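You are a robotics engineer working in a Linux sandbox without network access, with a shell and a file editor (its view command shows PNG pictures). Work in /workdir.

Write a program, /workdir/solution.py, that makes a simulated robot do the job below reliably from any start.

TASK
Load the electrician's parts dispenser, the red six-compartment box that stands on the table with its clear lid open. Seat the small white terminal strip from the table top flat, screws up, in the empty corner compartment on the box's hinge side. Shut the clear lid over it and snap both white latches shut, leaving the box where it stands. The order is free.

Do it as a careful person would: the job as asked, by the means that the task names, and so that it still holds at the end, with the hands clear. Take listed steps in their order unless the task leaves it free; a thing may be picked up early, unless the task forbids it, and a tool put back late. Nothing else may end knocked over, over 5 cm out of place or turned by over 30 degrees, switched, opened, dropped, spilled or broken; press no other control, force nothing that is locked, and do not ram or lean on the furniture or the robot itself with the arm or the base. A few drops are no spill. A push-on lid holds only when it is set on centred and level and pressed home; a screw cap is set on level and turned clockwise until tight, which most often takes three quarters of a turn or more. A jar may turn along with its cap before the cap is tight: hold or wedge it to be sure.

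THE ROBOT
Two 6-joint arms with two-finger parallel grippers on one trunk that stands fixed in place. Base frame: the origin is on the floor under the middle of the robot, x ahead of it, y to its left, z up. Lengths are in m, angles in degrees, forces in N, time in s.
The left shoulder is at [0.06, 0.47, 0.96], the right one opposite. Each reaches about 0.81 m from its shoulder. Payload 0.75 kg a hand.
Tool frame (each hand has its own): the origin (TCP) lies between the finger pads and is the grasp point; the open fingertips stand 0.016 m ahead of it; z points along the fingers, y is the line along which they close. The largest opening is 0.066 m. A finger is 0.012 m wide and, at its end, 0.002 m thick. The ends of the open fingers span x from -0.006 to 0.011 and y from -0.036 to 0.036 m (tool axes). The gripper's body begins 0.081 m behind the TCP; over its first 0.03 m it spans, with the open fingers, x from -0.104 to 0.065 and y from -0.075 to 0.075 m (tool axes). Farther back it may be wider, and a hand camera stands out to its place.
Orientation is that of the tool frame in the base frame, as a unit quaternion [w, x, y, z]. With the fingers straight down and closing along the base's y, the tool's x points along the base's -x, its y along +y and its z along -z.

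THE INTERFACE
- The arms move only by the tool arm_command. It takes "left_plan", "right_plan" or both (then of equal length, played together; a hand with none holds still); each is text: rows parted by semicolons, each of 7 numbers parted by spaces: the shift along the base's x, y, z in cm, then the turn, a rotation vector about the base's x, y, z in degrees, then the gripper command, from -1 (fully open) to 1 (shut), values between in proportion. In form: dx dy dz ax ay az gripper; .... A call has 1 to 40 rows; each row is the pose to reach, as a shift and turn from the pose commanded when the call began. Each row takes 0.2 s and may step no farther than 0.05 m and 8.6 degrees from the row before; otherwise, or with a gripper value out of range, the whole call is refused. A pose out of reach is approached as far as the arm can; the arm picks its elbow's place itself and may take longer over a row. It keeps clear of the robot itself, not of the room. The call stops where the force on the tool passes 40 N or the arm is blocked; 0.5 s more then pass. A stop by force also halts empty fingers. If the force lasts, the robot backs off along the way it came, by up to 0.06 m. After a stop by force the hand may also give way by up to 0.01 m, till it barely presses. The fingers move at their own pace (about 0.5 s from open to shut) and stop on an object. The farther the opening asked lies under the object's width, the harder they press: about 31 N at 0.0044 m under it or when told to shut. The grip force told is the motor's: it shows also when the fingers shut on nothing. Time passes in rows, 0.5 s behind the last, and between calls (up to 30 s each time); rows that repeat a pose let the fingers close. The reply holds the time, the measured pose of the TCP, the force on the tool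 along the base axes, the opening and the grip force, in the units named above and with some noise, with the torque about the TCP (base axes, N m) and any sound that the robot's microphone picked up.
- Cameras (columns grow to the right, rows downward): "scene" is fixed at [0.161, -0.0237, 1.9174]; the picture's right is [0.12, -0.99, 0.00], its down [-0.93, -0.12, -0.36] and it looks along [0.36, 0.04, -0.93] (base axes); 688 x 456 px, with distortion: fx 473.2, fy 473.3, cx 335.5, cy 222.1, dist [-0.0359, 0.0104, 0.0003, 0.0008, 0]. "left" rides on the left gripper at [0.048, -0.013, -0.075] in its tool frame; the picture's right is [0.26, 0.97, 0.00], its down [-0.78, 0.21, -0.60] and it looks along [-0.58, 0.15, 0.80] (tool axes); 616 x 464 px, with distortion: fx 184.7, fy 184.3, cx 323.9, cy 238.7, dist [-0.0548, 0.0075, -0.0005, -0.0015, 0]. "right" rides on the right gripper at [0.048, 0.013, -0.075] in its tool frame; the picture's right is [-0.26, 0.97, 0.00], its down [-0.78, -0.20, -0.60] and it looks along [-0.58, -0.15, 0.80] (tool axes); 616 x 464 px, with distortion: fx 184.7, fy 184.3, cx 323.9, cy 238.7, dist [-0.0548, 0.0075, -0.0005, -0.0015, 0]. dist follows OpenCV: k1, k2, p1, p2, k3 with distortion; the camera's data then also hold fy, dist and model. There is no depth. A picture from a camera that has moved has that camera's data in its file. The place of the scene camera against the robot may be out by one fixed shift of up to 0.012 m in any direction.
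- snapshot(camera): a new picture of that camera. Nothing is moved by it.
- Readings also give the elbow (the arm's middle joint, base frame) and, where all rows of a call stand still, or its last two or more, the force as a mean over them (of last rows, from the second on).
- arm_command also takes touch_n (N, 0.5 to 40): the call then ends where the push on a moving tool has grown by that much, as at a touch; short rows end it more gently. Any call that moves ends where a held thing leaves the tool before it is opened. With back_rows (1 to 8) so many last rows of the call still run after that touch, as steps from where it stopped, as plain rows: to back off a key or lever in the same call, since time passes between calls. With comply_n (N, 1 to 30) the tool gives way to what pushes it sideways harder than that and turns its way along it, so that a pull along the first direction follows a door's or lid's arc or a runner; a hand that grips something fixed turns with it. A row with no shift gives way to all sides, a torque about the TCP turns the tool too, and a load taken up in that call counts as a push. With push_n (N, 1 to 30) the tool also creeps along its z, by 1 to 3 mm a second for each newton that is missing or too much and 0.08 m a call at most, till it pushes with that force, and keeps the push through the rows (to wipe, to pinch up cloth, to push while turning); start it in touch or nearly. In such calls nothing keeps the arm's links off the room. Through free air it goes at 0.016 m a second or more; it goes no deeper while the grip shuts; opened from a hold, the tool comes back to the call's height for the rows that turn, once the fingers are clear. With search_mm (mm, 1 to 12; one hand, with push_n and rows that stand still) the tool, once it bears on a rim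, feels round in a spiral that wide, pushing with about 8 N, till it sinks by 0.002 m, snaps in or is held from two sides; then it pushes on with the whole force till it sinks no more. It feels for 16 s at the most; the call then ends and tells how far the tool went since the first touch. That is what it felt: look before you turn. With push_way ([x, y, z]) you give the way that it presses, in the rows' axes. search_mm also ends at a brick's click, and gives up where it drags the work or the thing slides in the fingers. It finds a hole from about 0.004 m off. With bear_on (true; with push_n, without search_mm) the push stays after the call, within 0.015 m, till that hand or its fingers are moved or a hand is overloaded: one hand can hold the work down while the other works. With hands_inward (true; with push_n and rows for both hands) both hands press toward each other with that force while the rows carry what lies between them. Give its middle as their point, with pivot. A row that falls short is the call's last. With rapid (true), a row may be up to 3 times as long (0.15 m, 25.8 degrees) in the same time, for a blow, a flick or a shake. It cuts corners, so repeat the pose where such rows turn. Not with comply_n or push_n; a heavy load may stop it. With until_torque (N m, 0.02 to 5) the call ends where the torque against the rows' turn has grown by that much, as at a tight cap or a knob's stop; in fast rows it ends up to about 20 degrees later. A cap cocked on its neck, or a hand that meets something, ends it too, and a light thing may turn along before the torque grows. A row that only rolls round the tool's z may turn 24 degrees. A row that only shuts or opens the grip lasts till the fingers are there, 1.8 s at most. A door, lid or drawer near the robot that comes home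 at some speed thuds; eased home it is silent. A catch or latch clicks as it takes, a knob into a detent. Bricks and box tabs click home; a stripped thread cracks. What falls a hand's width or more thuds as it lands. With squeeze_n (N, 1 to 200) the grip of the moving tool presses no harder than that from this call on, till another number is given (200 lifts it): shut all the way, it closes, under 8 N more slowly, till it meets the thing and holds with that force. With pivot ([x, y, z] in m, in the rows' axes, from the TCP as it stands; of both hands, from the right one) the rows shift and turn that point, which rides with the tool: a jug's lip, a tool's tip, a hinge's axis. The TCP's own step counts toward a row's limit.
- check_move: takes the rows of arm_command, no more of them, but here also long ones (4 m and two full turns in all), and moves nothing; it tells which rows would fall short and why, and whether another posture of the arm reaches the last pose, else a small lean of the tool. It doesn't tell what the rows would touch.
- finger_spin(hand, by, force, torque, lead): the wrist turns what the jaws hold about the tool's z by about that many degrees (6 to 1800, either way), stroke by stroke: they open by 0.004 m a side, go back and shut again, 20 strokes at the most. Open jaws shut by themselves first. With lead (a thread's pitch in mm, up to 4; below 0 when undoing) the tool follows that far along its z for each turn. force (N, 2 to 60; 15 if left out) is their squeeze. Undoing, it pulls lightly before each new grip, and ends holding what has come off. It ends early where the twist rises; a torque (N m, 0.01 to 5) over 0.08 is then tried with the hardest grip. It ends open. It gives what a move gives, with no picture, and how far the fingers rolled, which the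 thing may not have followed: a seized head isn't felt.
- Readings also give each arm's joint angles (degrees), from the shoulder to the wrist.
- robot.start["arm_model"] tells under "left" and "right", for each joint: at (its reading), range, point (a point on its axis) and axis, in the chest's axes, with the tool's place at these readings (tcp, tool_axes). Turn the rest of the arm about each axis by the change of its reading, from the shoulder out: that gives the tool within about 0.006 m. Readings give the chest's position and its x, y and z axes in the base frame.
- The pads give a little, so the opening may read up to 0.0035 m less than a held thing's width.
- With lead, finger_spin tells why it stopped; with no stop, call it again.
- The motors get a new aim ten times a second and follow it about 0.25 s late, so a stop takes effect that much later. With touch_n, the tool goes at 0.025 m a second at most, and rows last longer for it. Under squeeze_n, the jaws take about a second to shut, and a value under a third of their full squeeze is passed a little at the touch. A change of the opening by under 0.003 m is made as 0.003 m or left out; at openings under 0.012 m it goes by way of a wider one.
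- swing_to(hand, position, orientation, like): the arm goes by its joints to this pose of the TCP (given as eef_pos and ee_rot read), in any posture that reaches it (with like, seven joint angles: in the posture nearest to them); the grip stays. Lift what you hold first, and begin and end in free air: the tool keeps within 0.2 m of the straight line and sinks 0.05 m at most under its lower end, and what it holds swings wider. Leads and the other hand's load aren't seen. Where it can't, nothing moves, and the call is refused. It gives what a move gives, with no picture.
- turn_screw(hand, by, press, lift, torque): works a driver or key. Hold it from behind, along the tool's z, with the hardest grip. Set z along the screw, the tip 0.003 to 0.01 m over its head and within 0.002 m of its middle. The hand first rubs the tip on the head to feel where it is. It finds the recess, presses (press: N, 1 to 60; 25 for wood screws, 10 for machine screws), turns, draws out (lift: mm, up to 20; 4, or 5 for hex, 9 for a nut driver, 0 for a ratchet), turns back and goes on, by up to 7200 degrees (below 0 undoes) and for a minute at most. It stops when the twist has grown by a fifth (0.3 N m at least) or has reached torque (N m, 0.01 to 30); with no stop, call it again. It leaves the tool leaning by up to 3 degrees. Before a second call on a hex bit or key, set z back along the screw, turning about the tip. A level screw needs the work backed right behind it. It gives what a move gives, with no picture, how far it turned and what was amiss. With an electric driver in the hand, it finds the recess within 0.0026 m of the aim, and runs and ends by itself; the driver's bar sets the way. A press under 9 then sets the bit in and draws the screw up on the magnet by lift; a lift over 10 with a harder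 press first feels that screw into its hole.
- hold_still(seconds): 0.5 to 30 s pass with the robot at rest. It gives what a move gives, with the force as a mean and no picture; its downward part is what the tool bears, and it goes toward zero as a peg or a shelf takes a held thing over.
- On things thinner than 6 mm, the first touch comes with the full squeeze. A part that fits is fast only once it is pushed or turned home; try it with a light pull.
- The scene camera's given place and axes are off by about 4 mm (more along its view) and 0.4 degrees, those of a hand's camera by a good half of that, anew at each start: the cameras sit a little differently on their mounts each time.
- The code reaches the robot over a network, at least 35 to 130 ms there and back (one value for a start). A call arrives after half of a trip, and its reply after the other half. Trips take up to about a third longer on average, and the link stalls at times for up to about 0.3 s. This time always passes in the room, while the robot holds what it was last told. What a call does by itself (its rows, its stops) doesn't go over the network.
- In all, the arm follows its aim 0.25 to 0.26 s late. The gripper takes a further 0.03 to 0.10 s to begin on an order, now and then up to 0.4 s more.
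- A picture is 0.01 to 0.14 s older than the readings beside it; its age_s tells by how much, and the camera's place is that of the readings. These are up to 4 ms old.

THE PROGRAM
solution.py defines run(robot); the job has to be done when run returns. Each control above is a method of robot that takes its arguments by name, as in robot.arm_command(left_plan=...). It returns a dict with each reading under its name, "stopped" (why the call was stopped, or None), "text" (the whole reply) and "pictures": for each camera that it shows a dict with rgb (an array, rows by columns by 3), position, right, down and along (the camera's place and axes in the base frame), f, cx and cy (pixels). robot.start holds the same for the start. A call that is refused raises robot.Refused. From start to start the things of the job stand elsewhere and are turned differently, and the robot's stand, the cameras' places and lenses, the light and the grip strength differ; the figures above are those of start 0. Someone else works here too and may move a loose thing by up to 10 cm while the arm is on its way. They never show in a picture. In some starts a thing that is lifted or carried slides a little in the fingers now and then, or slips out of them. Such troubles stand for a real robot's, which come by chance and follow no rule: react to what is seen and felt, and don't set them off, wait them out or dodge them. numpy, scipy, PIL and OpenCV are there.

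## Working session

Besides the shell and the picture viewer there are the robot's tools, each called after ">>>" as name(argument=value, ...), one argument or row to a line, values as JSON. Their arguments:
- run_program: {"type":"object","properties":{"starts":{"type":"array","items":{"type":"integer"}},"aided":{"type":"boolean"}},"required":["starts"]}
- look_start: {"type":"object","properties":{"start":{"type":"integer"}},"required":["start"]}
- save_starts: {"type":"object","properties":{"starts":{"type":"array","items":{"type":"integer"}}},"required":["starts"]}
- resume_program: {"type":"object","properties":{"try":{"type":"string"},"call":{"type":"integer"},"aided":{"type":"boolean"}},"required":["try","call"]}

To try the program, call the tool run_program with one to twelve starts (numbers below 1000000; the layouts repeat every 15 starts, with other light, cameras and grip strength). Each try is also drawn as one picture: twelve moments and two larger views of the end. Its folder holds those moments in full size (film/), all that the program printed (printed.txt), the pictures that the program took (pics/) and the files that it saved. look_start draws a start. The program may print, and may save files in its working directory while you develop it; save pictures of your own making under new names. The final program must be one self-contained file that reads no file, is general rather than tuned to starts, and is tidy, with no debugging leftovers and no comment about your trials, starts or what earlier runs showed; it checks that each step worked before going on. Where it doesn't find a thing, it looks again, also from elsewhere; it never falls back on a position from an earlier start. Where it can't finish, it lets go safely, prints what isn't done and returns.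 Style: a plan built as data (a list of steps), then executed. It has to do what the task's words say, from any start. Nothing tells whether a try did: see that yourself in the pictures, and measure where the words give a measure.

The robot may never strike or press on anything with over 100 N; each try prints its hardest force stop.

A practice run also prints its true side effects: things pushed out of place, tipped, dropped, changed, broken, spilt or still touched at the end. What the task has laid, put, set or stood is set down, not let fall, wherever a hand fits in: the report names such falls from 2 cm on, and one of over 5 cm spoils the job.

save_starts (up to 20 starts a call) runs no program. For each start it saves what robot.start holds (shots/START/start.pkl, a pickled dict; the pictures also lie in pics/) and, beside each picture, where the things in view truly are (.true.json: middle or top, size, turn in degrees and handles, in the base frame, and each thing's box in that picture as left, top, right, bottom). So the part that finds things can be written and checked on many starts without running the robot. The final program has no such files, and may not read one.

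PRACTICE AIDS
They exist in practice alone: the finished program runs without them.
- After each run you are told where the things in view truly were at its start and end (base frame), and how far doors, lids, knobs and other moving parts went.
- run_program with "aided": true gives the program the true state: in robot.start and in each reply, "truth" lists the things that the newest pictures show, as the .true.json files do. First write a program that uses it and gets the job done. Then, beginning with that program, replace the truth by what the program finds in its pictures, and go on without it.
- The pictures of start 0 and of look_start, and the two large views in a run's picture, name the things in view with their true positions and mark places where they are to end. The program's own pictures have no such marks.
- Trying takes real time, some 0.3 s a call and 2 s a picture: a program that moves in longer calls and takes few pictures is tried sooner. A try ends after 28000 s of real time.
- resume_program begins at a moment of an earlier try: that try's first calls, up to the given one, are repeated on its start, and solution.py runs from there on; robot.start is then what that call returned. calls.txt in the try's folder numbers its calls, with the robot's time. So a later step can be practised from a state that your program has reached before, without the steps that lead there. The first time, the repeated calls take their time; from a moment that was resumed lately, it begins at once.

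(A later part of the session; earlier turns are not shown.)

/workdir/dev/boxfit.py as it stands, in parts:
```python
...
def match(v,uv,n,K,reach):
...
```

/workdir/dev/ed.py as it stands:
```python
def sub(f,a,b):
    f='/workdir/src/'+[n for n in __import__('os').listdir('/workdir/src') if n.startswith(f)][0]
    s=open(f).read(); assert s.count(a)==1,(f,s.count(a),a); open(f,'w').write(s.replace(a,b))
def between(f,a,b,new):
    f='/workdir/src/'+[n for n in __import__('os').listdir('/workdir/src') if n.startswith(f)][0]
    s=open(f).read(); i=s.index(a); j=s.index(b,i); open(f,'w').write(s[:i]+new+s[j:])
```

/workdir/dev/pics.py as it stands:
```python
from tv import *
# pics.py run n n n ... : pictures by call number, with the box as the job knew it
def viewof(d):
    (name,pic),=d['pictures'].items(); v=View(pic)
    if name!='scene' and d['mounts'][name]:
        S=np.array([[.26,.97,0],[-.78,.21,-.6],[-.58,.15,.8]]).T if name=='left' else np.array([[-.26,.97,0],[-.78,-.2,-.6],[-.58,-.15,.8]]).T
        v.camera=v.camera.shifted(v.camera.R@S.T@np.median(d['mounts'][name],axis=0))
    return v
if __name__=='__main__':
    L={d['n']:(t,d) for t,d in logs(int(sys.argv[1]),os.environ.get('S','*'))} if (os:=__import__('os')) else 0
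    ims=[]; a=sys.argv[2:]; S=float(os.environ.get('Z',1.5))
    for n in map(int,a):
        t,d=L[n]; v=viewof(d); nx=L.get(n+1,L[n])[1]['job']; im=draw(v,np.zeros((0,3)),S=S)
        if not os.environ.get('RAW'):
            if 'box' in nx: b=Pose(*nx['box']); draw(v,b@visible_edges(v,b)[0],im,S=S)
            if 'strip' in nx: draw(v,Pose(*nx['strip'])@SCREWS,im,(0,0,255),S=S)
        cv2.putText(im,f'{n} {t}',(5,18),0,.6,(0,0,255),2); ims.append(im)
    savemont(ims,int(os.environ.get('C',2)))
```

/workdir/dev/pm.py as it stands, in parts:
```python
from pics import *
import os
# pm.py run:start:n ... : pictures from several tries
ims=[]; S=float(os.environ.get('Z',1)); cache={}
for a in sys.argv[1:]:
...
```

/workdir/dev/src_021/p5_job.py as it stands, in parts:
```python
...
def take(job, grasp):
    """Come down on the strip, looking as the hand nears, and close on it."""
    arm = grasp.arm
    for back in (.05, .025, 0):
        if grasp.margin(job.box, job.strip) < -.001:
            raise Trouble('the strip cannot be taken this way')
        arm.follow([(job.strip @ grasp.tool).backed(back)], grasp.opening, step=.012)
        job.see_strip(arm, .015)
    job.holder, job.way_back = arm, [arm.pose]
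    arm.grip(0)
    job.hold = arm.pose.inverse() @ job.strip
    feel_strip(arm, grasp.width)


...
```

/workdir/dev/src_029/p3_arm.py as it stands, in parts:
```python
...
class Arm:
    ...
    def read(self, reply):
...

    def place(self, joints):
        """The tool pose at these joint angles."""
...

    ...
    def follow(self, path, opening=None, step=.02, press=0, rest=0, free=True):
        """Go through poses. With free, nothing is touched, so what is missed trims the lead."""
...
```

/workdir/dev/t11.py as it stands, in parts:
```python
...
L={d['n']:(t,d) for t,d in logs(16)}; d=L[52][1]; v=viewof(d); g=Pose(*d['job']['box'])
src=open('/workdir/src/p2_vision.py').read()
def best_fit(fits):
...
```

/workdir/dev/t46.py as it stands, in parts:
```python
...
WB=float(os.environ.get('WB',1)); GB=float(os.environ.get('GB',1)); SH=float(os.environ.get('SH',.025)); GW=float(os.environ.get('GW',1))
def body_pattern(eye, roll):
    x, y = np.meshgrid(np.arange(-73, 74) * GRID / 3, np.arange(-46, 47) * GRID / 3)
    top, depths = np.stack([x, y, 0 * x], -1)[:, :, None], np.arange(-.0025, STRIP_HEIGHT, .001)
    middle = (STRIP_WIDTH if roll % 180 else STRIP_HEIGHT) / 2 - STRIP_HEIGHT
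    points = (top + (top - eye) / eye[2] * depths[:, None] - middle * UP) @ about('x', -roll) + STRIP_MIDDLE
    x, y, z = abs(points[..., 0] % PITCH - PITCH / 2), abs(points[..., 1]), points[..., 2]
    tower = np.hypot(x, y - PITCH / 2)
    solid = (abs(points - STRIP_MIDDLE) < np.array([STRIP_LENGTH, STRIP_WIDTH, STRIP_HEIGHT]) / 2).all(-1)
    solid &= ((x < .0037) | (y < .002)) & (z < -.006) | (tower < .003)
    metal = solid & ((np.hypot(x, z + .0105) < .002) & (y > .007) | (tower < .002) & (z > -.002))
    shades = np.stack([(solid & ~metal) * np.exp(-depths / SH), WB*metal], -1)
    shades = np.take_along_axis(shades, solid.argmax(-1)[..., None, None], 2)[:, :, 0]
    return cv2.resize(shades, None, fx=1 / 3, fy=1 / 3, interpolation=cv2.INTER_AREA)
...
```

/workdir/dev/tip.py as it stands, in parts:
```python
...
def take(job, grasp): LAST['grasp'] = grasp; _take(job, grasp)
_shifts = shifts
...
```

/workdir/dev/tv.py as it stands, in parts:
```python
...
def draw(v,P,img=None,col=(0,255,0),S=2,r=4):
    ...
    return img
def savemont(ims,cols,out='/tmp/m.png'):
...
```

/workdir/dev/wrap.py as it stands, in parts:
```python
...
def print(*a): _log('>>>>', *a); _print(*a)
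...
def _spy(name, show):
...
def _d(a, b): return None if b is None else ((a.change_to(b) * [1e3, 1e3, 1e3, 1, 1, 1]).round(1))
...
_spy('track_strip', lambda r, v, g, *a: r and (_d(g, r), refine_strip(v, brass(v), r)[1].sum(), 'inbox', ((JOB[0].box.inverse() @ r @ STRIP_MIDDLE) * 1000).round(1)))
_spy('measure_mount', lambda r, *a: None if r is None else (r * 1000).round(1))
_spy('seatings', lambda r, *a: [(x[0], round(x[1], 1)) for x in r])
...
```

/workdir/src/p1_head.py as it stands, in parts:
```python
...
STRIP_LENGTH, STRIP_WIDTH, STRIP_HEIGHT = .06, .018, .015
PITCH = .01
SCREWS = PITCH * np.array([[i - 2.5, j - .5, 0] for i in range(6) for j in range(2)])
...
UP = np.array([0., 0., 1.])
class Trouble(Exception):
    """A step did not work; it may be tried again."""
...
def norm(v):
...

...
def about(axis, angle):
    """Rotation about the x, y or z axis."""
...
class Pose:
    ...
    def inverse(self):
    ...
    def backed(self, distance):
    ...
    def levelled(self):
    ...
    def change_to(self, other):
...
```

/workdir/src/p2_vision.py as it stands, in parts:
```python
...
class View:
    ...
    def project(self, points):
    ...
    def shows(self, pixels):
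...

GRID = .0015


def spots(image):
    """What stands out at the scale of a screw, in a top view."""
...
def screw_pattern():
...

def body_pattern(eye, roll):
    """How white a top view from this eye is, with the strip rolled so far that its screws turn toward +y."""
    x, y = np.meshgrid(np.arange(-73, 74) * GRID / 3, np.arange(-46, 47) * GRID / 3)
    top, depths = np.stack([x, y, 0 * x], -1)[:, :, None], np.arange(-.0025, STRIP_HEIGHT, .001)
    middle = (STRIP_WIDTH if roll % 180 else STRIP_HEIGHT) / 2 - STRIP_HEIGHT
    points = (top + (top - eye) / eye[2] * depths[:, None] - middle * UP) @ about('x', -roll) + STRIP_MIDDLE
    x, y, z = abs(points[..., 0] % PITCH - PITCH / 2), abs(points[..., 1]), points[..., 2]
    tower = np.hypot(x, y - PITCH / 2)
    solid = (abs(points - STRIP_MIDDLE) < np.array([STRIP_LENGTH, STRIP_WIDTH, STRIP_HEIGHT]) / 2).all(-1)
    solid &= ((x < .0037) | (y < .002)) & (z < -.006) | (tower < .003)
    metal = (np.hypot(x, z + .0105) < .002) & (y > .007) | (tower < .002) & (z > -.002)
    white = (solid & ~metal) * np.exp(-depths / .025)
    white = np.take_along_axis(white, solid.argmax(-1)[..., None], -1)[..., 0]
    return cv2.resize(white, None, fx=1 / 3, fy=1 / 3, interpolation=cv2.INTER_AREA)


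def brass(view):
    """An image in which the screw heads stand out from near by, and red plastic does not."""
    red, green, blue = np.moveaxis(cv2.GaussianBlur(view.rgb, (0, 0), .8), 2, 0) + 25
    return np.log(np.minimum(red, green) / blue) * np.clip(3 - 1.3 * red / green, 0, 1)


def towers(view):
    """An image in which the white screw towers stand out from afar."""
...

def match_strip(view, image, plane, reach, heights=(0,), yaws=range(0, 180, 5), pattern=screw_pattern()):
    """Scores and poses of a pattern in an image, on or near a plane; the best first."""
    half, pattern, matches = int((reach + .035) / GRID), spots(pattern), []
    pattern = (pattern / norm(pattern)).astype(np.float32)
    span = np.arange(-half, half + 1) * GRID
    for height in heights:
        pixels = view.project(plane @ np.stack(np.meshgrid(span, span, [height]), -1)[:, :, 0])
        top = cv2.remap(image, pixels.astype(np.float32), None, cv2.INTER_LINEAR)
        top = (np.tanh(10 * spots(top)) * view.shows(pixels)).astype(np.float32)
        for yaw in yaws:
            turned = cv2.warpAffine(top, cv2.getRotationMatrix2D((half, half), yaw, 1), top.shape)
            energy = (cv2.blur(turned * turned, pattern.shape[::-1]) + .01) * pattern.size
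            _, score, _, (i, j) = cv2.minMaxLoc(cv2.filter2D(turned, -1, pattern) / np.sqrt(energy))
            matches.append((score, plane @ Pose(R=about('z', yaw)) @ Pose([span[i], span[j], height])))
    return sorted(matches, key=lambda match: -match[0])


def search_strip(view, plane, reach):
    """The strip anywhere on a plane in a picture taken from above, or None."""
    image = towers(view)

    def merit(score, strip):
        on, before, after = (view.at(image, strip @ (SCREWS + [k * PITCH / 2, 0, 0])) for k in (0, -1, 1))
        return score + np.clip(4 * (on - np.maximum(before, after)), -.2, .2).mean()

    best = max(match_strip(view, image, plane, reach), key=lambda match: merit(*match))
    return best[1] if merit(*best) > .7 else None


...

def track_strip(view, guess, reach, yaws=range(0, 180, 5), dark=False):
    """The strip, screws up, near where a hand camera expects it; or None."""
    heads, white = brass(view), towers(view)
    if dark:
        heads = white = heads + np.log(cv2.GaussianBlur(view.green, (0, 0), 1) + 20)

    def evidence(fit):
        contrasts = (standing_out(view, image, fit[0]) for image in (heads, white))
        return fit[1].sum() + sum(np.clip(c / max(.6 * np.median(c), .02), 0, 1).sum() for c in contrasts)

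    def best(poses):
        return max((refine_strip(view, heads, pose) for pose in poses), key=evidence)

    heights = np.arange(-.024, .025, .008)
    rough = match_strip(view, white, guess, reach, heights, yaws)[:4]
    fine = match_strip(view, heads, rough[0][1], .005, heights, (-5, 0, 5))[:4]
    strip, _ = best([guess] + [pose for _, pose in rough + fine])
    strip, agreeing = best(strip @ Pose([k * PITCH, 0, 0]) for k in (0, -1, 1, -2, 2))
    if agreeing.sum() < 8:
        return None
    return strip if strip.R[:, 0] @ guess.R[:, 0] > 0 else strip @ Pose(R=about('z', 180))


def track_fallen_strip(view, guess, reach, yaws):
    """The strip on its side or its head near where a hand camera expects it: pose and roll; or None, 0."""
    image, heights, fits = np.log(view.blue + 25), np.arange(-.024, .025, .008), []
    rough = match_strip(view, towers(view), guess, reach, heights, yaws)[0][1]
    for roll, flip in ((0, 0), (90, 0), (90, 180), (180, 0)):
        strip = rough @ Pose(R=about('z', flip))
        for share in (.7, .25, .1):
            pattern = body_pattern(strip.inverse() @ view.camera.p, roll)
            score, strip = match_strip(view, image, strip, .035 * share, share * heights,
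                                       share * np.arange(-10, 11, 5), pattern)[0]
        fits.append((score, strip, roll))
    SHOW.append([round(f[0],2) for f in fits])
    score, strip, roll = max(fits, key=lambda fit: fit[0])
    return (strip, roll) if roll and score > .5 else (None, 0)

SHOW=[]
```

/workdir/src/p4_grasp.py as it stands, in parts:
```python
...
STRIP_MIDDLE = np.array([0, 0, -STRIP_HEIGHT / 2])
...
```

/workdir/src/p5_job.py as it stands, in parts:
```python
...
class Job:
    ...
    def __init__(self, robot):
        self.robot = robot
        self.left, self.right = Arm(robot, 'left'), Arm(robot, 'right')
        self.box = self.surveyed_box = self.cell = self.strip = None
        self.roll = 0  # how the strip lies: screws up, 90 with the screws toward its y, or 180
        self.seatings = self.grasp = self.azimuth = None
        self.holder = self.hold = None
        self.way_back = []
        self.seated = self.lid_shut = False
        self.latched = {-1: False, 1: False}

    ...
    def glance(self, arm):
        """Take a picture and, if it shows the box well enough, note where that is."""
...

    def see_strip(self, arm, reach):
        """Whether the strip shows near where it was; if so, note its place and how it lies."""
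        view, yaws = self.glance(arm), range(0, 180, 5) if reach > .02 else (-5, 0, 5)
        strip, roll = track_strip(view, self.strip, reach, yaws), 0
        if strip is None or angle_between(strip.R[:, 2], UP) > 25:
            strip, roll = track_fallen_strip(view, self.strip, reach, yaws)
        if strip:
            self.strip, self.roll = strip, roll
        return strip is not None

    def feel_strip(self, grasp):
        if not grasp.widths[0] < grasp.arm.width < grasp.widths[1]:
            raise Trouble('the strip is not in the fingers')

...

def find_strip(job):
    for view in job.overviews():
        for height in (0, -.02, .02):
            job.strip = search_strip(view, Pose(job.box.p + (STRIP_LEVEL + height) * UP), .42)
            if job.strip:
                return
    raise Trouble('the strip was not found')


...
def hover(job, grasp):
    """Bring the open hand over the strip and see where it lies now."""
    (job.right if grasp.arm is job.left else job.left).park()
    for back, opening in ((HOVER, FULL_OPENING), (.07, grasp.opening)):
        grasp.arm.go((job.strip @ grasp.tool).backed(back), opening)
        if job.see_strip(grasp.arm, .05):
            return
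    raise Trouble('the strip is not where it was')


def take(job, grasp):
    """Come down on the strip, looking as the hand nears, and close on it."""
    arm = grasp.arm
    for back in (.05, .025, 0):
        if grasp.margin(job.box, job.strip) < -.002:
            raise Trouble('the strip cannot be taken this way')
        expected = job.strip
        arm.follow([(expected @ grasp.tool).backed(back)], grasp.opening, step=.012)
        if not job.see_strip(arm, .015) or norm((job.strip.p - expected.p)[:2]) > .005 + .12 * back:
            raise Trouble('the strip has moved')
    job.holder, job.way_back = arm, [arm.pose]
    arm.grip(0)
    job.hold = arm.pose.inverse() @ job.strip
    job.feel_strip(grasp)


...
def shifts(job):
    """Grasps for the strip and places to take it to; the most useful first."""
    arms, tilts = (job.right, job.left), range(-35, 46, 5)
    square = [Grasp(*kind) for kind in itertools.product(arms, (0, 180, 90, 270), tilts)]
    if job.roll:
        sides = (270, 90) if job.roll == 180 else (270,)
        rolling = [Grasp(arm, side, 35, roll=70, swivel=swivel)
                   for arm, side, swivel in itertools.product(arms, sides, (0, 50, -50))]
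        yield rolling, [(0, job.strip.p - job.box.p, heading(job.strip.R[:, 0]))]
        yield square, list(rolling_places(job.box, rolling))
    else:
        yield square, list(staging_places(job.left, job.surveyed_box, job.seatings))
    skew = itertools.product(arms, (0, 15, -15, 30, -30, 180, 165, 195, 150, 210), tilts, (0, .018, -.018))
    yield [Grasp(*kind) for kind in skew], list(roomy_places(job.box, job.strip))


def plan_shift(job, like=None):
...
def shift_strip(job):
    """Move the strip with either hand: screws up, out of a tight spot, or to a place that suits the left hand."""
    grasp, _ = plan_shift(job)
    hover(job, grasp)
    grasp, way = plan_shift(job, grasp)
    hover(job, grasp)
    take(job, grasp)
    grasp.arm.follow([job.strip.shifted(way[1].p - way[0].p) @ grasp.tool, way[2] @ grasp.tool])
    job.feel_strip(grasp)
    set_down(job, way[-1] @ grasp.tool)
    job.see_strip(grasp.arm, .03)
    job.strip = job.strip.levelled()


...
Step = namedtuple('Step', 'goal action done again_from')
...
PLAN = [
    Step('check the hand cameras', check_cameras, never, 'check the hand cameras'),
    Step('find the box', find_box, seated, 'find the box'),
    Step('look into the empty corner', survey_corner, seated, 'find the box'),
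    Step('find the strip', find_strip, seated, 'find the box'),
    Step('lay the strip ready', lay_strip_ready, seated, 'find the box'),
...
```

View /tmp/m.png

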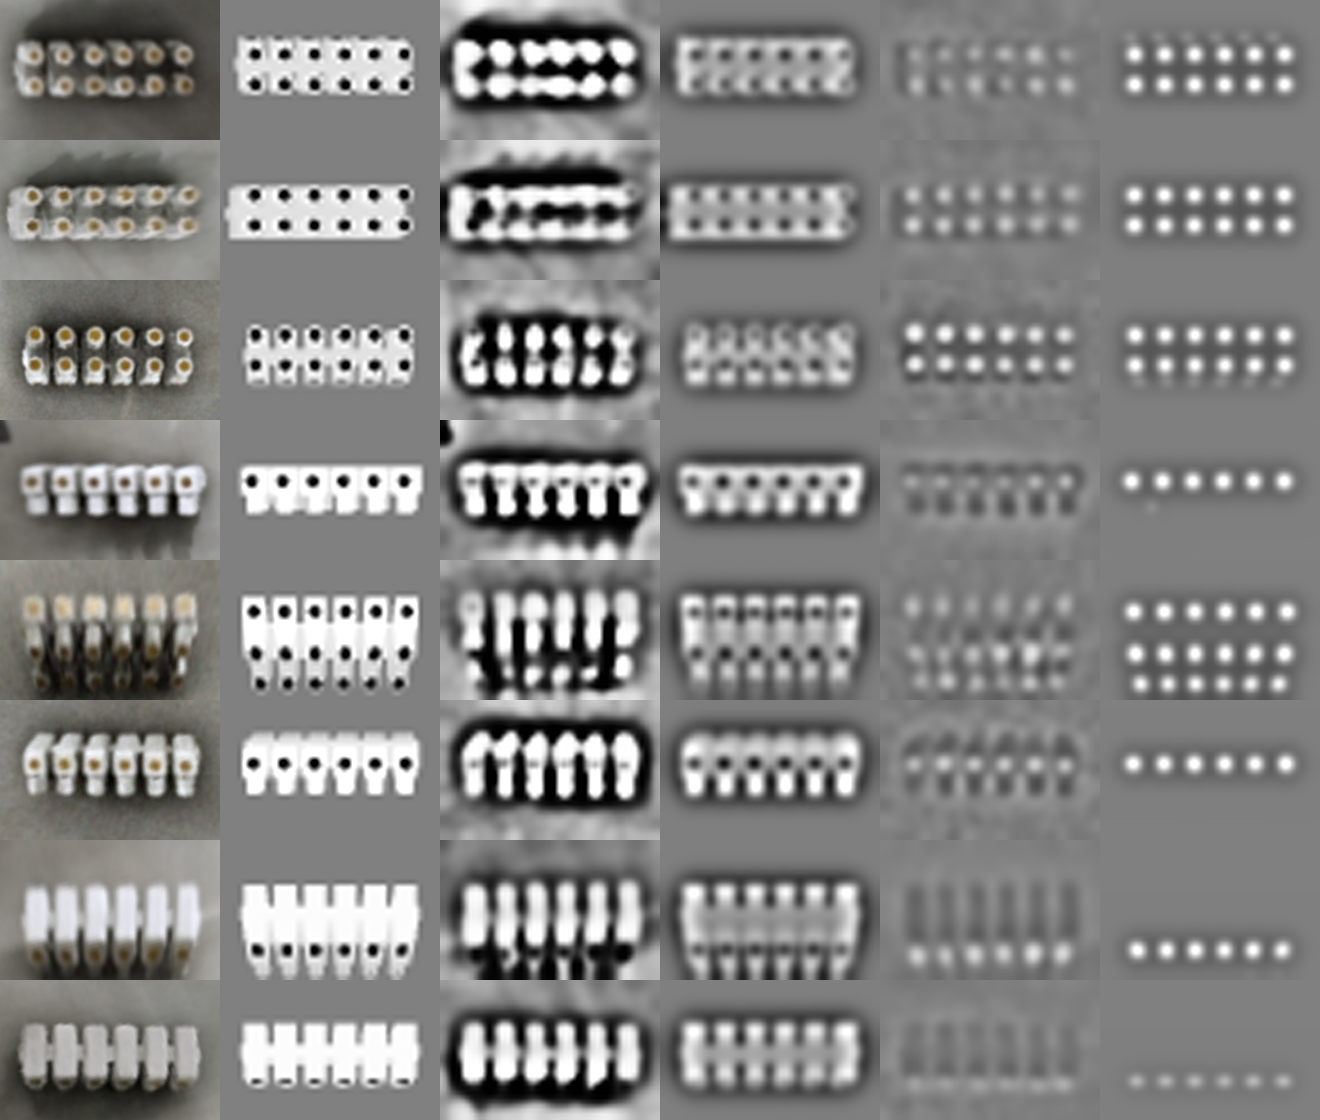

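```bash
cd /workdir/dev; python3 - <<'EOF'
s=open('t46.py').read()
s=s.replace("shades = np.stack([(solid & ~metal) * np.exp(-depths / SH), WB*metal], -1)",
"white = solid * np.exp((-depths - middle * 2 - STRIP_HEIGHT) / SH) if 0 else solid * np.exp(-(depths - (-.003 if roll % 180 else 0)) / SH)\n    shades = np.stack([white*(1-MD*metal), WB*(metal-NB*white)], -1)")
s=s.replace("def body_pattern","MD=float(os.environ.get('MD',.5)); NB=float(os.environ.get('NB',.2))\ndef body_pattern",1)
open('t46.py','w').write(s)
EOF
export OMP_NUM_THREADS=1 N=5 M=-1; for c in "SH=.005 GB=3 GW=.5" "SH=.005 GB=3 GW=.25 WB=1.5" "SH=.003 GB=4 GW=.5 WB=2 NB=.3" ; do echo $c; env $c python3 t46.py; done
```

```text
SH=.005 GB=3 GW=.5
[[21  0  0  0]
 [ 0 21  0  0]
 [ 0  0  0  0]
 [ 0  0  0  9]] [0.066 0.128 0.184] score [0.58 0.59 0.72] 124.21761441230774
SH=.005 GB=3 GW=.25 WB=1.5
[[21  0  0  0]
 [ 0 21  0  0]
 [ 0  0  0  0]
 [ 0  0  0  9]] [0.099 0.168 0.235] score [0.53 0.6  0.71] 144.17691612243652
SH=.003 GB=4 GW=.5 WB=2 NB=.3
[[21  0  0  0]
 [ 0 21  0  0]
 [ 0  0  0  0]
 [ 0  0  0  9]] [0.042 0.121 0.185] score [0.51 0.58 0.69] 152.56006860733032
```

```bash
cd /workdir/dev; cat > /tmp/e.py <<'EOF'
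from ed import *
between('p2','def body_pattern','def brass','''def body_pattern(eye, roll):
    """How light and how brassy a top view from this eye is, with the strip rolled so far about its length."""
    x, y = np.meshgrid(np.arange(-73, 74) * GRID / 3, np.arange(-46, 47) * GRID / 3)
    height = STRIP_WIDTH if roll % 180 else STRIP_HEIGHT
    level, depths = np.stack([x, y, 0 * x], -1)[:, :, None], np.arange(.0005, height, .001)
    points = level + (level - eye) / eye[2] * (depths[:, None] + STRIP_HEIGHT - height)
    points = (points + (STRIP_HEIGHT - height / 2) * UP) @ about('x', -roll) + STRIP_MIDDLE
    x, y, z = abs(points[..., 0] % PITCH - PITCH / 2), abs(points[..., 1]), points[..., 2]
    tower = np.hypot(x, y - PITCH / 2)
    solid = (abs(points - STRIP_MIDDLE) < np.array([STRIP_LENGTH, STRIP_WIDTH, STRIP_HEIGHT]) / 2).all(-1)
    solid &= ((x < .0037) | (y < .002)) & (z < -.006) | (tower < .003)
    metal = solid & ((np.hypot(x, z + .0105) < .002) & (y > .007) | (tower < .002) & (z > -.002))
    light = solid * np.exp(-depths / .005)
    shades = np.stack([light * (1 - .5 * metal), 1.5 * metal - .3 * light], -1)
    shades = np.take_along_axis(shades, solid.argmax(-1)[..., None, None], 2)[:, :, 0]
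    return cv2.resize(shades, None, fx=1 / 3, fy=1 / 3, interpolation=cv2.INTER_AREA)


''')
between('p2','def match_strip','def search_strip','''def match_strip(view, image, plane, reach, heights=(0,), yaws=range(0, 180, 5), pattern=screw_pattern()):
    """Scores and poses of a pattern in an image of as many layers, on or near a plane; the best first."""
    half, pattern, matches = int((reach + .035) / GRID), np.atleast_3d(spots(pattern)), []
    kernels = cv2.split((pattern / norm(pattern)).astype(np.float32))
    span = np.arange(-half, half + 1) * GRID
    for height in heights:
        pixels = view.project(plane @ np.stack(np.meshgrid(span, span, [height]), -1)[:, :, 0])
        top = cv2.remap(image, pixels.astype(np.float32), None, cv2.INTER_LINEAR)
        top = (np.tanh(10 * np.atleast_3d(spots(top))) * view.shows(pixels)[..., None]).astype(np.float32)
        for yaw in yaws:
            layers = cv2.split(cv2.warpAffine(top, cv2.getRotationMatrix2D((half, half), yaw, 1), top.shape[:2]))
            likeness = sum(cv2.filter2D(layer, -1, kernel) for layer, kernel in zip(layers, kernels))
            energy = cv2.blur(sum(layer * layer for layer in layers), kernels[0].shape[::-1]) + .01
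            _, score, _, (i, j) = cv2.minMaxLoc(likeness / np.sqrt(energy * kernels[0].size))
            matches.append((score, plane @ Pose(R=about('z', yaw)) @ Pose([span[i], span[j], height])))
    return sorted(matches, key=lambda match: -match[0])


''')
sub('p2','GRID = .0015\n','GRID = .0015\nHEIGHTS = np.arange(-.024, .025, .008)\n')
sub('p2','''    heights = np.arange(-.024, .025, .008)
    rough = match_strip(view, white, guess, reach, heights, yaws)[:4]
    fine = match_strip(view, heads, rough[0][1], .005, heights, (-5, 0, 5))[:4]
''','''    rough = match_strip(view, white, guess, reach, HEIGHTS, yaws)[:4]
    fine = match_strip(view, heads, rough[0][1], .005, HEIGHTS, (-5, 0, 5))[:4]
''')
sub('p2','''    if agreeing.sum() < 8:
        return None
    return strip if strip.R[:, 0] @ guess.R[:, 0] > 0 else strip @ Pose(R=about('z', 180))
''','''    return turned_like(strip, guess) if agreeing.sum() >= 8 else None
''')
sub('p2','''def track_strip(''','''def turned_like(strip, other):
    """The one of the strip's two poses, end for end, that points like another."""
    return strip if strip.R[:, 0] @ other.R[:, 0] > 0 else strip @ Pose(R=about('z', 180))


def track_strip(''')
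f='/workdir/src/p2_vision.py'; s=open(f).read(); s=s[:s.index('def track_fallen_strip')]+'''def match_body(view, strip, roll):
    """Score and pose of the strip near a pose, supposing that it is rolled so far about its length."""
    image, strip = np.dstack([.25 * np.log(view.blue + 25), 3 * brass(view)]), strip.levelled()
    for share in (.7, .25, .1):
        pattern, yaws = body_pattern(strip.inverse() @ view.camera.p, roll), share * np.arange(-10, 11, 5)
        score, strip = match_strip(view, image, strip, .035 * share, share * HEIGHTS, yaws, pattern)[0]
    return score, strip


def recognise_strip(view, guess, reach):
    """The strip's pose and roll, however it lies, near where a hand camera expects it; or None, 0."""
    upright = track_strip(view, guess, reach)
    rough = upright or turned_like(match_strip(view, towers(view), guess, reach, HEIGHTS)[0][1], guess)
    matches = {roll: match_body(view, rough, roll) for roll in (0, 90, 180, 270)}
    roll = max(matches, key=lambda roll: matches[roll][0])
    SHOW[:] = upright, matches
    if roll and matches[roll][0] > BODY_SCORE:
        return matches[roll][1], roll
    return upright, 0


BODY_SCORE = .5; SHOW = []

'''; open(f,'w').write(s)
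EOF
PYTHONPATH=. python3 /tmp/e.py
cat > t48.py <<'EOF'
from pics import *
import os
from multiprocessing import Pool
D=[x for x in pickle.load(open('/tmp/fallen.pkl','rb')) if not x['scene']]
def one(x):
    view=viewof(x['d']); ref=Pose(*x['after']); g=Pose(*x['guess'])
    if x['near']:
        if not x['roll']: return None
        s,p=match_body(view,g,x['roll']); return 'near',s,ref.inverse()@p.p
    p,roll=recognise_strip(view,g,.05); up,m=SHOW
    return 'far',roll,p and ref.inverse()@p.p,up is not None,[m[r][0] for r in (0,90,180,270)],g.R[:,0]@ref.R[:,0]
if __name__=='__main__':
    cv2.setNumThreads(1); t=time.time()
    with Pool(2) as p: R=p.map(one,D,1)
    pickle.dump(R,open('/tmp/t48.pkl','wb')); O={0:[],90:[],180:[]}; S={0:[],90:[],180:[]}
    for x,r in zip(D,R):
        if r is None: continue
        if r[0]=='near': print('near',x['name'],x['roll'],round(r[1],2),(r[2]*1e3).round(1)); continue
        _,roll,o,up,s,dot=r; k=x['roll']//90; S[x['roll']].append((s[k],s[k]-max(np.delete(s,k))))
        if o is not None: O[x['roll']].append(o*1e3)
        if roll!=x['roll'] or o is None or norm(o)>.005 or (up and x['roll']) or S[x['roll']][-1][1]<.05: print(x['name'],x['roll'],'->',roll,up,np.round(s,2),o is not None and (o*1e3).round(1),round(dot,1))
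    for k in O: print(k,len(O[k]),np.mean(O[k],0).round(1),np.std(O[k],0).round(1),np.percentile(S[k],[0,5,50],axis=0).T.round(2).tolist())
    print(time.time()-t)
EOF
OMP_NUM_THREADS=1 timeout 570 python3 t48.py
```

```text
(no output)
```

```bash
cd /workdir/dev; OMP_NUM_THREADS=1 python3 t48.py > /tmp/t48.txt 2>&1
```

```text
Still running in the background as job /tmp/bash_jobs.1000/15dbb851c845 (pid 9566).
```

```bash
cat /tmp/t48.txt
```

```text
30:132:94 90 -> 90 False [0.45 0.81 0.44 0.5 ] [-1.5  0.   4.8] 1.0
30:132:96 90 -> 90 False [0.5  0.76 0.35 0.5 ] [-1.5 -1.5  6.8] 1.0
30:132:104 90 -> 90 False [0.44 0.71 0.31 0.48] [-3.  -1.5  4.8] 1.0
30:132:147 90 -> 90 False [0.49 0.7  0.43 0.49] [1.5 4.5 8.4] 1.0
near 30:132:162 90 0.72 [-1.5 -0.   0.4]
near 30:132:164 90 0.66 [-1.5  0.   0. ]
near 30:132:166 90 0.57 [-51.4 -15.7  -6. ]
31:133:147 0 -> 0 True [0.6  0.52 0.43 0.56] [-0.  0. -0.] 1.0
31:133:149 0 -> 0 True [0.64 0.48 0.48 0.6 ] [-0.  0. -0.] 1.0
31:133:163 90 -> 90 True [0.47 0.63 0.53 0.49] [-0.6 -7.9 -5.1] 1.0
31:133:222 90 -> 90 False [0.16 0.68 0.56 0.33] [-1.5  1.5 -7.6] 1.0
near 31:133:224 90 0.67 [ 0.  -0.  -0.4]
near 31:133:226 90 0.65 [0. 0. 0.]
near 31:133:228 90 0.64 [1.5 0.  2. ]
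near 31:133:250 90 0.68 [ 0.   0.  -0.4]
near 31:133:252 90 0.73 [0.  0.  0.8]
near 31:133:254 90 0.7 [0. 0. 0.]
near 31:133:327 180 0.69 [-0.   1.5  2.8]
near 31:133:329 180 0.62 [0. 0. 0.]
near 31:133:331 180 0.64 [0.  0.  0.8]
near 31:133:354 90 0.71 [1.5 0.  3.2]
near 31:133:356 90 0.68 [1.5 0.  2.8]
near 31:133:358 90 0.63 [1.5 0.  2. ]
near 31:133:379 90 0.69 [0. 0. 2.]
near 31:133:381 90 0.69 [0.  0.  0.8]
near 31:133:383 90 0.69 [0.  0.  0.8]
31:136:91 90 -> 90 True [0.47 0.68 0.46 0.47] [-0.6 -0.9 -0.4] 1.0
31:136:99 90 -> 90 True [0.37 0.67 0.55 0.39] [-1.1 -0.2 -3.3] 1.0
31:136:138 90 -> 0 False [0.35 0.45 0.34 0.3 ] False 1.0
near 31:136:151 90 0.72 [ 0.   0.  -0.8]
near 31:136:153 90 0.7 [1.5 0.  1.6]
near 31:136:155 90 0.65 [ 0.   0.  -0.8]
near 31:136:176 90 0.77 [ 0.   0.  -0.4]
near 31:136:178 90 0.74 [ 1.5 -1.5  5.2]
near 31:136:180 90 0.76 [0. 0. 0.]
31:136:225 180 -> 180 True [0.16 0.39 0.72 0.38] [0.2 0.2 0.3] 1.0
near 31:136:250 180 0.76 [ 0.   0.  -0.8]
near 31:136:252 180 0.73 [0. 0. 0.]
near 31:136:254 180 0.72 [0. 0. 0.]
31:139:173 90 -> 90 True [0.45 0.64 0.5  0.46] [ 1.1 -1.2 -0.4] 1.0
31:139:182 90 -> 90 True [0.32 0.69 0.44 0.39] [7.2 0.8 6.6] 1.0
31:139:184 90 -> 90 True [0.4  0.71 0.4  0.46] [3.1 0.8 2.3] 1.0
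31:139:187 90 -> 90 True [0.36 0.75 0.46 0.42] [ 5.4 -0.6  6.4] 1.0
31:139:206 90 -> 90 True [0.36 0.75 0.46 0.43] [ 3.6 -0.1  4.1] 1.0
near 31:139:210 90 0.72 [ 6.  -1.5  8. ]
near 31:139:212 90 0.72 [3.  0.  2.8]
near 31:139:214 90 0.63 [3.  0.  2.4]
31:139:226 90 -> 90 True [0.35 0.72 0.44 0.39] [ 5.1 -1.4  6.7] 1.0
31:139:231 90 -> 90 True [0.39 0.78 0.53 0.55] [ 0.5 -0.7  0.5] 1.0
31:139:233 90 -> 90 False [0.39 0.76 0.5  0.57] [ 1.5 -3.   6.8] 1.0
near 31:139:235 90 0.75 [-0.  -0.  -0.8]
near 31:139:237 90 0.71 [ 1.5 -1.5  6.8]
near 31:139:239 90 0.75 [0. 0. 0.]
near 31:139:288 180 0.74 [0.  1.5 3.2]
near 31:139:290 180 0.7 [-0.   1.5  2.8]
near 31:139:292 180 0.72 [0. 0. 0.]
near 31:139:309 90 0.66 [ 3.  -0.   2.8]
near 31:139:311 90 0.64 [1.5 0.  0. ]
near 31:139:313 90 0.53 [ 68.   10.1 -10.8]
0 73 [-0.  0.  0.] [0. 0. 0.] [[0.5, 0.56, 0.7], [0.04, 0.07, 0.2]]
90 74 [0.2 0.  1.2] [1.8 1.4 2.8] [[0.45, 0.58, 0.71], [0.08, 0.1, 0.22]]
180 39 [0.1 0.5 0.3] [0.5 1.  1.3] [[0.61, 0.64, 0.71], [0.11, 0.2, 0.29]]
722.2891583442688
```

```bash
cd /workdir/dev; cat > t49.py <<'EOF'
from pics import *
N={x['name']:x for x in pickle.load(open('/tmp/fallen.pkl','rb'))}; ims=[]
for n in ('30:132:166','31:139:313','31:136:138','31:133:163'):
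    x=N[n]; v=viewof(x['d']); g=Pose(*x['guess']); s,p=match_body(v,g,x['roll']); print(n,s,g.change_to(p))
    im=draw(v,g@SCREWS,S=1.2); draw(v,p@SCREWS,im,(0,0,255),S=1.2)
    if not x['near']:
        recognise_strip(v,g,.05); draw(v,SHOW[1][90][1]@SCREWS,im,(255,0,0),S=1.2)
    ims.append(im[80:480])
savemont(ims,2)
for n,x in N.items():
    if x['scene']:
        v=viewof(x['d']); c=np.array(x['T']['centre']); r=[search_strip(v,Pose([.55,.12,.895+h]),.42) for h in (0,)]
        print(n,x['roll'],[p and ((p.p-c)*1e3).round() for p in r])
EOF
python3 t49.py
```

```text
30:132:166 0.5681931376457214 [ 0.0014 -0.0005 -0.002   0.      0.     -0.    ]
31:139:313 0.5346285700798035 [-0.0022 -0.0025 -0.0004  0.      0.      0.5   ]
31:136:138 0.4470278024673462 [ 0.0002 -0.0077 -0.0028  0.      0.     -1.25  ]
31:133:163 0.5962391495704651 [-0.005   0.0044  0.0052  0.      0.     -2.5   ]
30:132:89 90 [array([-4., -5.,  6.])]
31:133:81 0 [array([ 7., -1.,  8.])]
31:133:92 0 [array([ 7., -1.,  8.])]
31:133:167 90 [array([ 8., -1.,  6.])]
31:133:267 180 [array([ 8., -2.,  8.])]
31:136:95 90 [array([-8.,  6.,  6.])]
31:136:195 180 [array([-8.,  4.,  4.])]
31:139:82 0 [array([-4.,  0.,  8.])]
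31:139:93 0 [array([-4.,  0.,  8.])]
31:139:177 90 [array([-3., -0.,  6.])]
31:139:256 180 [array([-4., -1.,  8.])]
```

View /tmp/m.png

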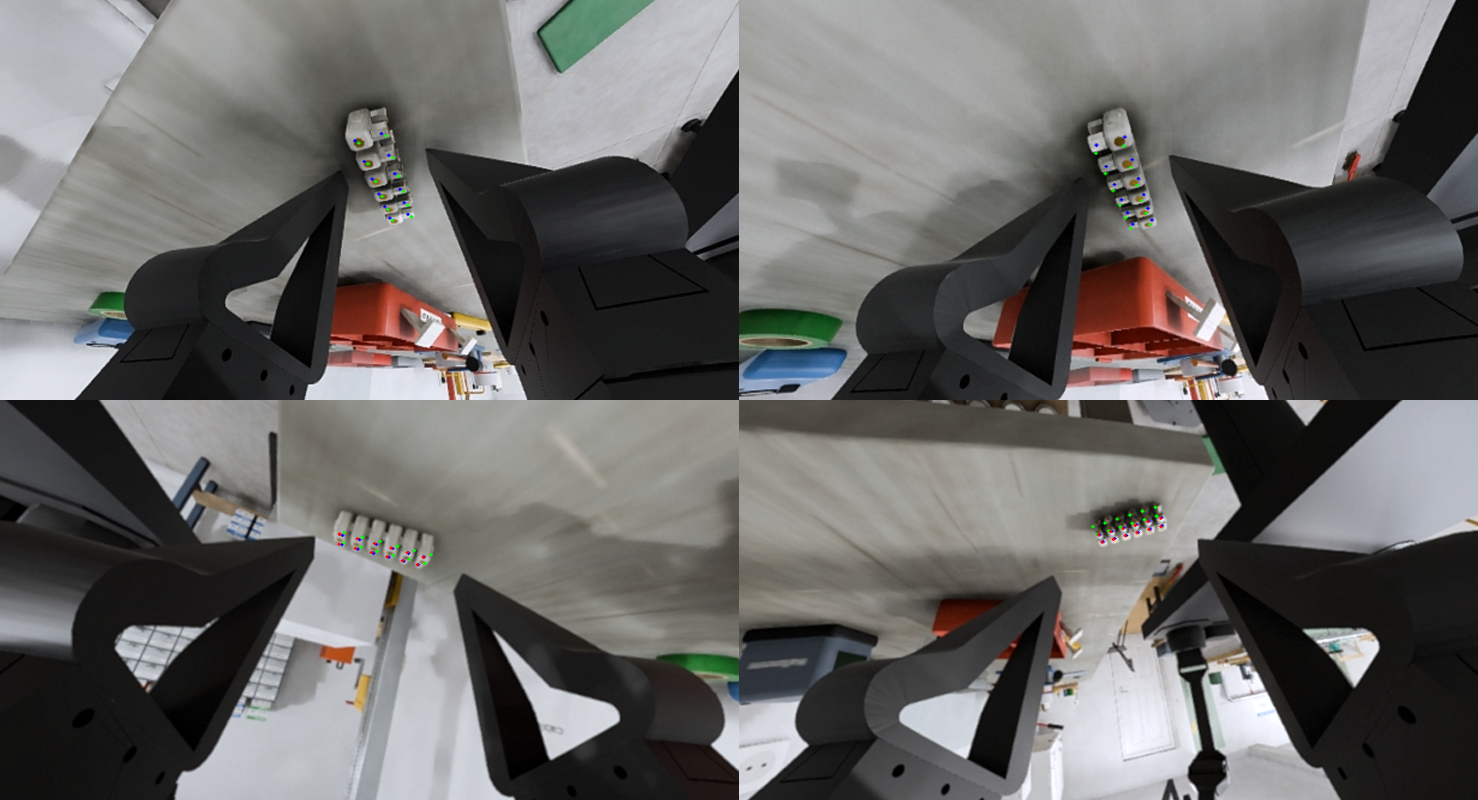

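```bash
cd /workdir/dev; cat > /tmp/e.py <<'EOF'
from ed import *
between('p5','    def see_strip(','    def feel_strip','''    def see_strip(self, arm):
        """Whether the strip shows near where it was; if so, note its place and how it lies."""
        strip, roll = recognise_strip(self.glance(arm), self.strip, .05)
        if strip:
            self.strip, self.roll = strip, roll
        return strip is not None

    def keep_strip_in_sight(self, arm, play):
        """Check that the strip lies within some play of where it was last seen, and note its place."""
        view = self.glance(arm)
        if self.roll:
            score, strip = match_body(view, self.strip, self.roll)
            strip = strip if score > BODY_SCORE else None
        else:
            strip = track_strip(view, self.strip, .015, (-5, 0, 5))
        if strip is None or norm((strip.p - self.strip.p)[:2]) > play:
            raise Trouble('the strip has moved')
        self.strip = strip

''')
sub('p5',"self.roll = 0  # how the strip lies: screws up, 90 with the screws toward its y, or 180","self.roll = 0  # how far the strip's screws are turned from upward toward its y")
sub('p5',"        if job.see_strip(grasp.arm, .05):","        if job.see_strip(grasp.arm):")
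sub('p5','''        expected = job.strip
        arm.follow([(expected @ grasp.tool).backed(back)], grasp.opening, step=.012)
        if not job.see_strip(arm, .015) or norm((job.strip.p - expected.p)[:2]) > .005 + .12 * back:
            raise Trouble('the strip has moved')
''','''        arm.follow([(job.strip @ grasp.tool).backed(back)], grasp.opening, step=.012)
        job.keep_strip_in_sight(arm, .005 + .12 * back)
''')
sub('p5',"        sides = (270, 90) if job.roll == 180 else (270,)\n","        sides = {90: (270,), 180: (270, 90), 270: (90,)}[job.roll]\n")
sub('p5','''    grasp, way = plan_shift(job, grasp)
    hover(job, grasp)
    take(job, grasp)
''','''    roll, (grasp, way) = job.roll, plan_shift(job, grasp)
    hover(job, grasp)
    if job.roll != roll:
        return
    take(job, grasp)
''')
sub('p5',"    job.see_strip(grasp.arm, .03)\n","    job.see_strip(grasp.arm)\n")
sub('p5','''def find_strip(job):
''','''def find_strip(job):
    job.roll = 0
''')
sub('p2','''

BODY_SCORE = .5; SHOW = []
''','''

SHOW = []
''')
sub('p2','HEIGHTS = np.arange(-.024, .025, .008)\n','HEIGHTS = np.arange(-.024, .025, .008)\nBODY_SCORE = .45\n')
EOF
PYTHONPATH=. python3 /tmp/e.py
cat > t50.py <<'EOF'
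from pics import *
import os
from multiprocessing import Pool
def one(path):
    L=pickle.load(open(path+'/log.pkl','rb')); out=[]; T=None
    for t,d in L:
        for x in d.get('truth') or []:
            if x['name']=='terminal strip': T=x
        if not d.get('pictures') or 'scene' in d['pictures'] or 'take' in t or 'mounts' not in d: continue
        if not ('hover' in t or 'shift_strip' in t): continue
        v=viewof(d); g=Pose(*d['job']['strip']); p,roll=recognise_strip(v,g,.05); up,m=SHOW
        out.append((path[-12:],d['n'],T['tilt'],roll,up is not None,[m[r][0] for r in (0,90,180,270)],p and norm(p.p-T['centre']),norm(g.p-T['centre'])))
    return out
if __name__=='__main__':
    cv2.setNumThreads(1); t=time.time()
    with Pool(2) as p: R=sum(p.map(one,[f for r in (24,27,29) for f in sorted(glob.glob(f'/workdir/runs/{r:03d}_start*'))],1),[])
    pickle.dump(R,open('/tmp/t50.pkl','wb')); M=[]
    for r in R:
        s=r[5]; m=s[0]-max(s[1:]); M.append(m)
        if r[3] or not r[4] or m<.06 or r[6]>.035: print(*r[:5],np.round(s,2),r[6] and round(r[6]*1e3),round(r[7]*1e3))
    print(len(R),np.percentile(M,[5,50]),time.time()-t)
EOF
OMP_NUM_THREADS=1 python3 t50.py > /tmp/t50.txt 2>&1; cat /tmp/t50.txt
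```

```text
Still running in the background as job /tmp/bash_jobs.1000/0876b8e88d6b (pid 9778).
```

```bash
cat /tmp/t50.txt
```

```text
024_start100 157 0 0 True [0.54 0.36 0.51 0.4 ] 6 8
024_start102 87 0 0 False [0.48 0.32 0.46 0.29] None 12
024_start105 19 0 0 True [0.53 0.27 0.49 0.39] 6 11
027_start119 75 0 270 True [0.5  0.46 0.42 0.56] 13 15
027_start119 96 0 270 True [0.53 0.47 0.45 0.56] 12 15
027_start119 117 0 270 True [0.53 0.47 0.44 0.57] 8 15
027_start119 138 0 270 True [0.53 0.47 0.44 0.56] 9 15
027_start119 159 0 270 True [0.55 0.48 0.45 0.59] 7 15
027_start122 23 0 0 True [0.46 0.28 0.42 0.38] 11 17
027_start122 25 0 180 True [0.44 0.26 0.5  0.46] 13 11
027_start122 43 0 0 True [0.45 0.31 0.44 0.31] 8 8
027_start122 76 0 0 True [0.37 0.28 0.32 0.45] 11 28
027_start122 78 0 0 True [0.39 0.33 0.39 0.45] 9 11
027_start122 94 0 0 True [0.4  0.35 0.39 0.44] 10 15
027_start123 25 0 0 True [0.64 0.32 0.58 0.41] 6 7
029_start125 87 90 270 True [0.36 0.42 0.5  0.66] 25 2
029_start125 89 90 270 False [0.41 0.41 0.47 0.67] 25 19
029_start125 91 90 270 False [0.33 0.41 0.38 0.66] 24 19
029_start125 112 90 270 False [0.41 0.43 0.47 0.67] 24 3
029_start125 114 90 270 False [0.42 0.45 0.42 0.69] 22 3
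029_start125 116 90 270 False [0.44 0.55 0.53 0.74] 21 24
029_start125 118 90 270 False [0.41 0.53 0.51 0.74] 21 24
029_start125 139 90 270 False [0.39 0.42 0.46 0.65] 23 2
029_start125 141 90 270 False [0.39 0.44 0.42 0.66] 22 2
029_start125 162 90 270 False [0.4  0.43 0.45 0.67] 25 3
029_start125 164 90 270 False [0.42 0.46 0.47 0.71] 23 26
029_start125 166 90 270 False [0.42 0.47 0.42 0.72] 23 26
029_start125 187 90 270 False [0.35 0.44 0.47 0.64] 25 2
029_start125 189 90 270 False [0.38 0.43 0.39 0.66] 23 2
029_start127 24 0 0 True [0.45 0.41 0.43 0.4 ] 15 14
029_start128 100 0 0 True [0.54 0.49 0.5  0.42] 27 17
205 [-0.2622  0.2022] 679.5959696769714
```

```bash
cd /workdir/dev; python3 - <<'EOF'
from pics import *
D=[x for x in pickle.load(open('/tmp/fallen.pkl','rb')) if not x['scene']]; R=pickle.load(open('/tmp/t48.pkl','rb'))
print(np.sort([r[4][x['roll']//90]-r[4][0] for x,r in zip(D,R) if r and r[0]=='far' and x['roll']])[:10])
EOF
RAW=1 Z=1.3 C=3 CROP=140,110,500,370 python3 pm.py 27:119:75 27:122:25 27:122:76 24:102:87 29:127:24 24:100:157
```

```text
[0.0961 0.1564 0.1675 0.1827 0.1888 0.2056 0.2078 0.2099 0.2107 0.2153]
```

View /tmp/m.png

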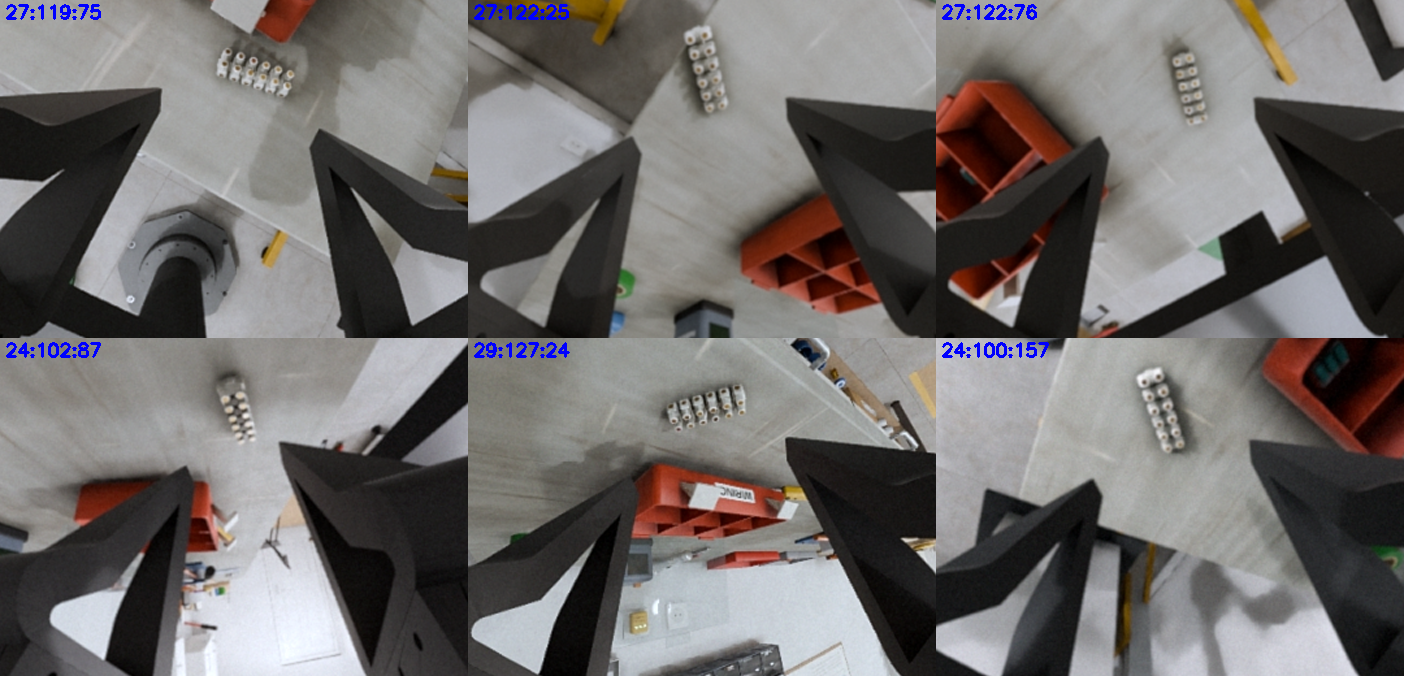

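```bash
cd /workdir/dev; cat > /tmp/e.py <<'EOF'
from ed import *
f='/workdir/src/p2_vision.py'; s=open(f).read(); s=s[:s.index('    matches = {roll: match_body')]+'''    matches = {roll: match_body(view, rough, roll) for roll in (0, 90, 180, 270)}
    roll = max(matches, key=lambda roll: matches[roll][0])
    score, fallen = matches[roll]
    return (fallen, roll) if score > max(BODY_SCORE, matches[0][0] + .12) else (upright, 0)


'''; open(f,'w').write(s)
s=open('wrap.py').read()
s=s.replace("_spy('measure_mount'","_spy('match_body', lambda r, v, g, roll: (roll, round(r[0], 2), _d(g, r[1])))\n_spy('measure_mount'")
open('wrap.py','w').write(s)
open('tip2.py','w').write('''
# ======== harness: tip the strip over (once or twice), then forget that and do the job
import os
def tip(job):
    want = 180 if int(job.robot.start['left_eef_pos'][2] * 1e4) % 2 else 90
    print('tipping to', want); _shifts = shifts
    def tipping(job):
        roll = job.roll; job.roll = {0: 180, 90: 270, 270: 90}[roll]; out = list(_shifts(job)); job.roll = roll
        return out
    globals()['shifts'] = tipping
    try:
        while not (job.roll == 180 or job.roll and want == 90): shift_strip(job)
    finally: globals()['shifts'] = _shifts
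    print('tipped', job.roll); job.tipped = True
    raise Trouble('tipped on purpose')
PLAN.insert(4, Step('tip', tip, lambda job: hasattr(job, 'tipped'), 'find the box'))
''')
EOF
PYTHONPATH=. python3 /tmp/e.py; ./build.sh tip2.py
```

```text
(no output)
```

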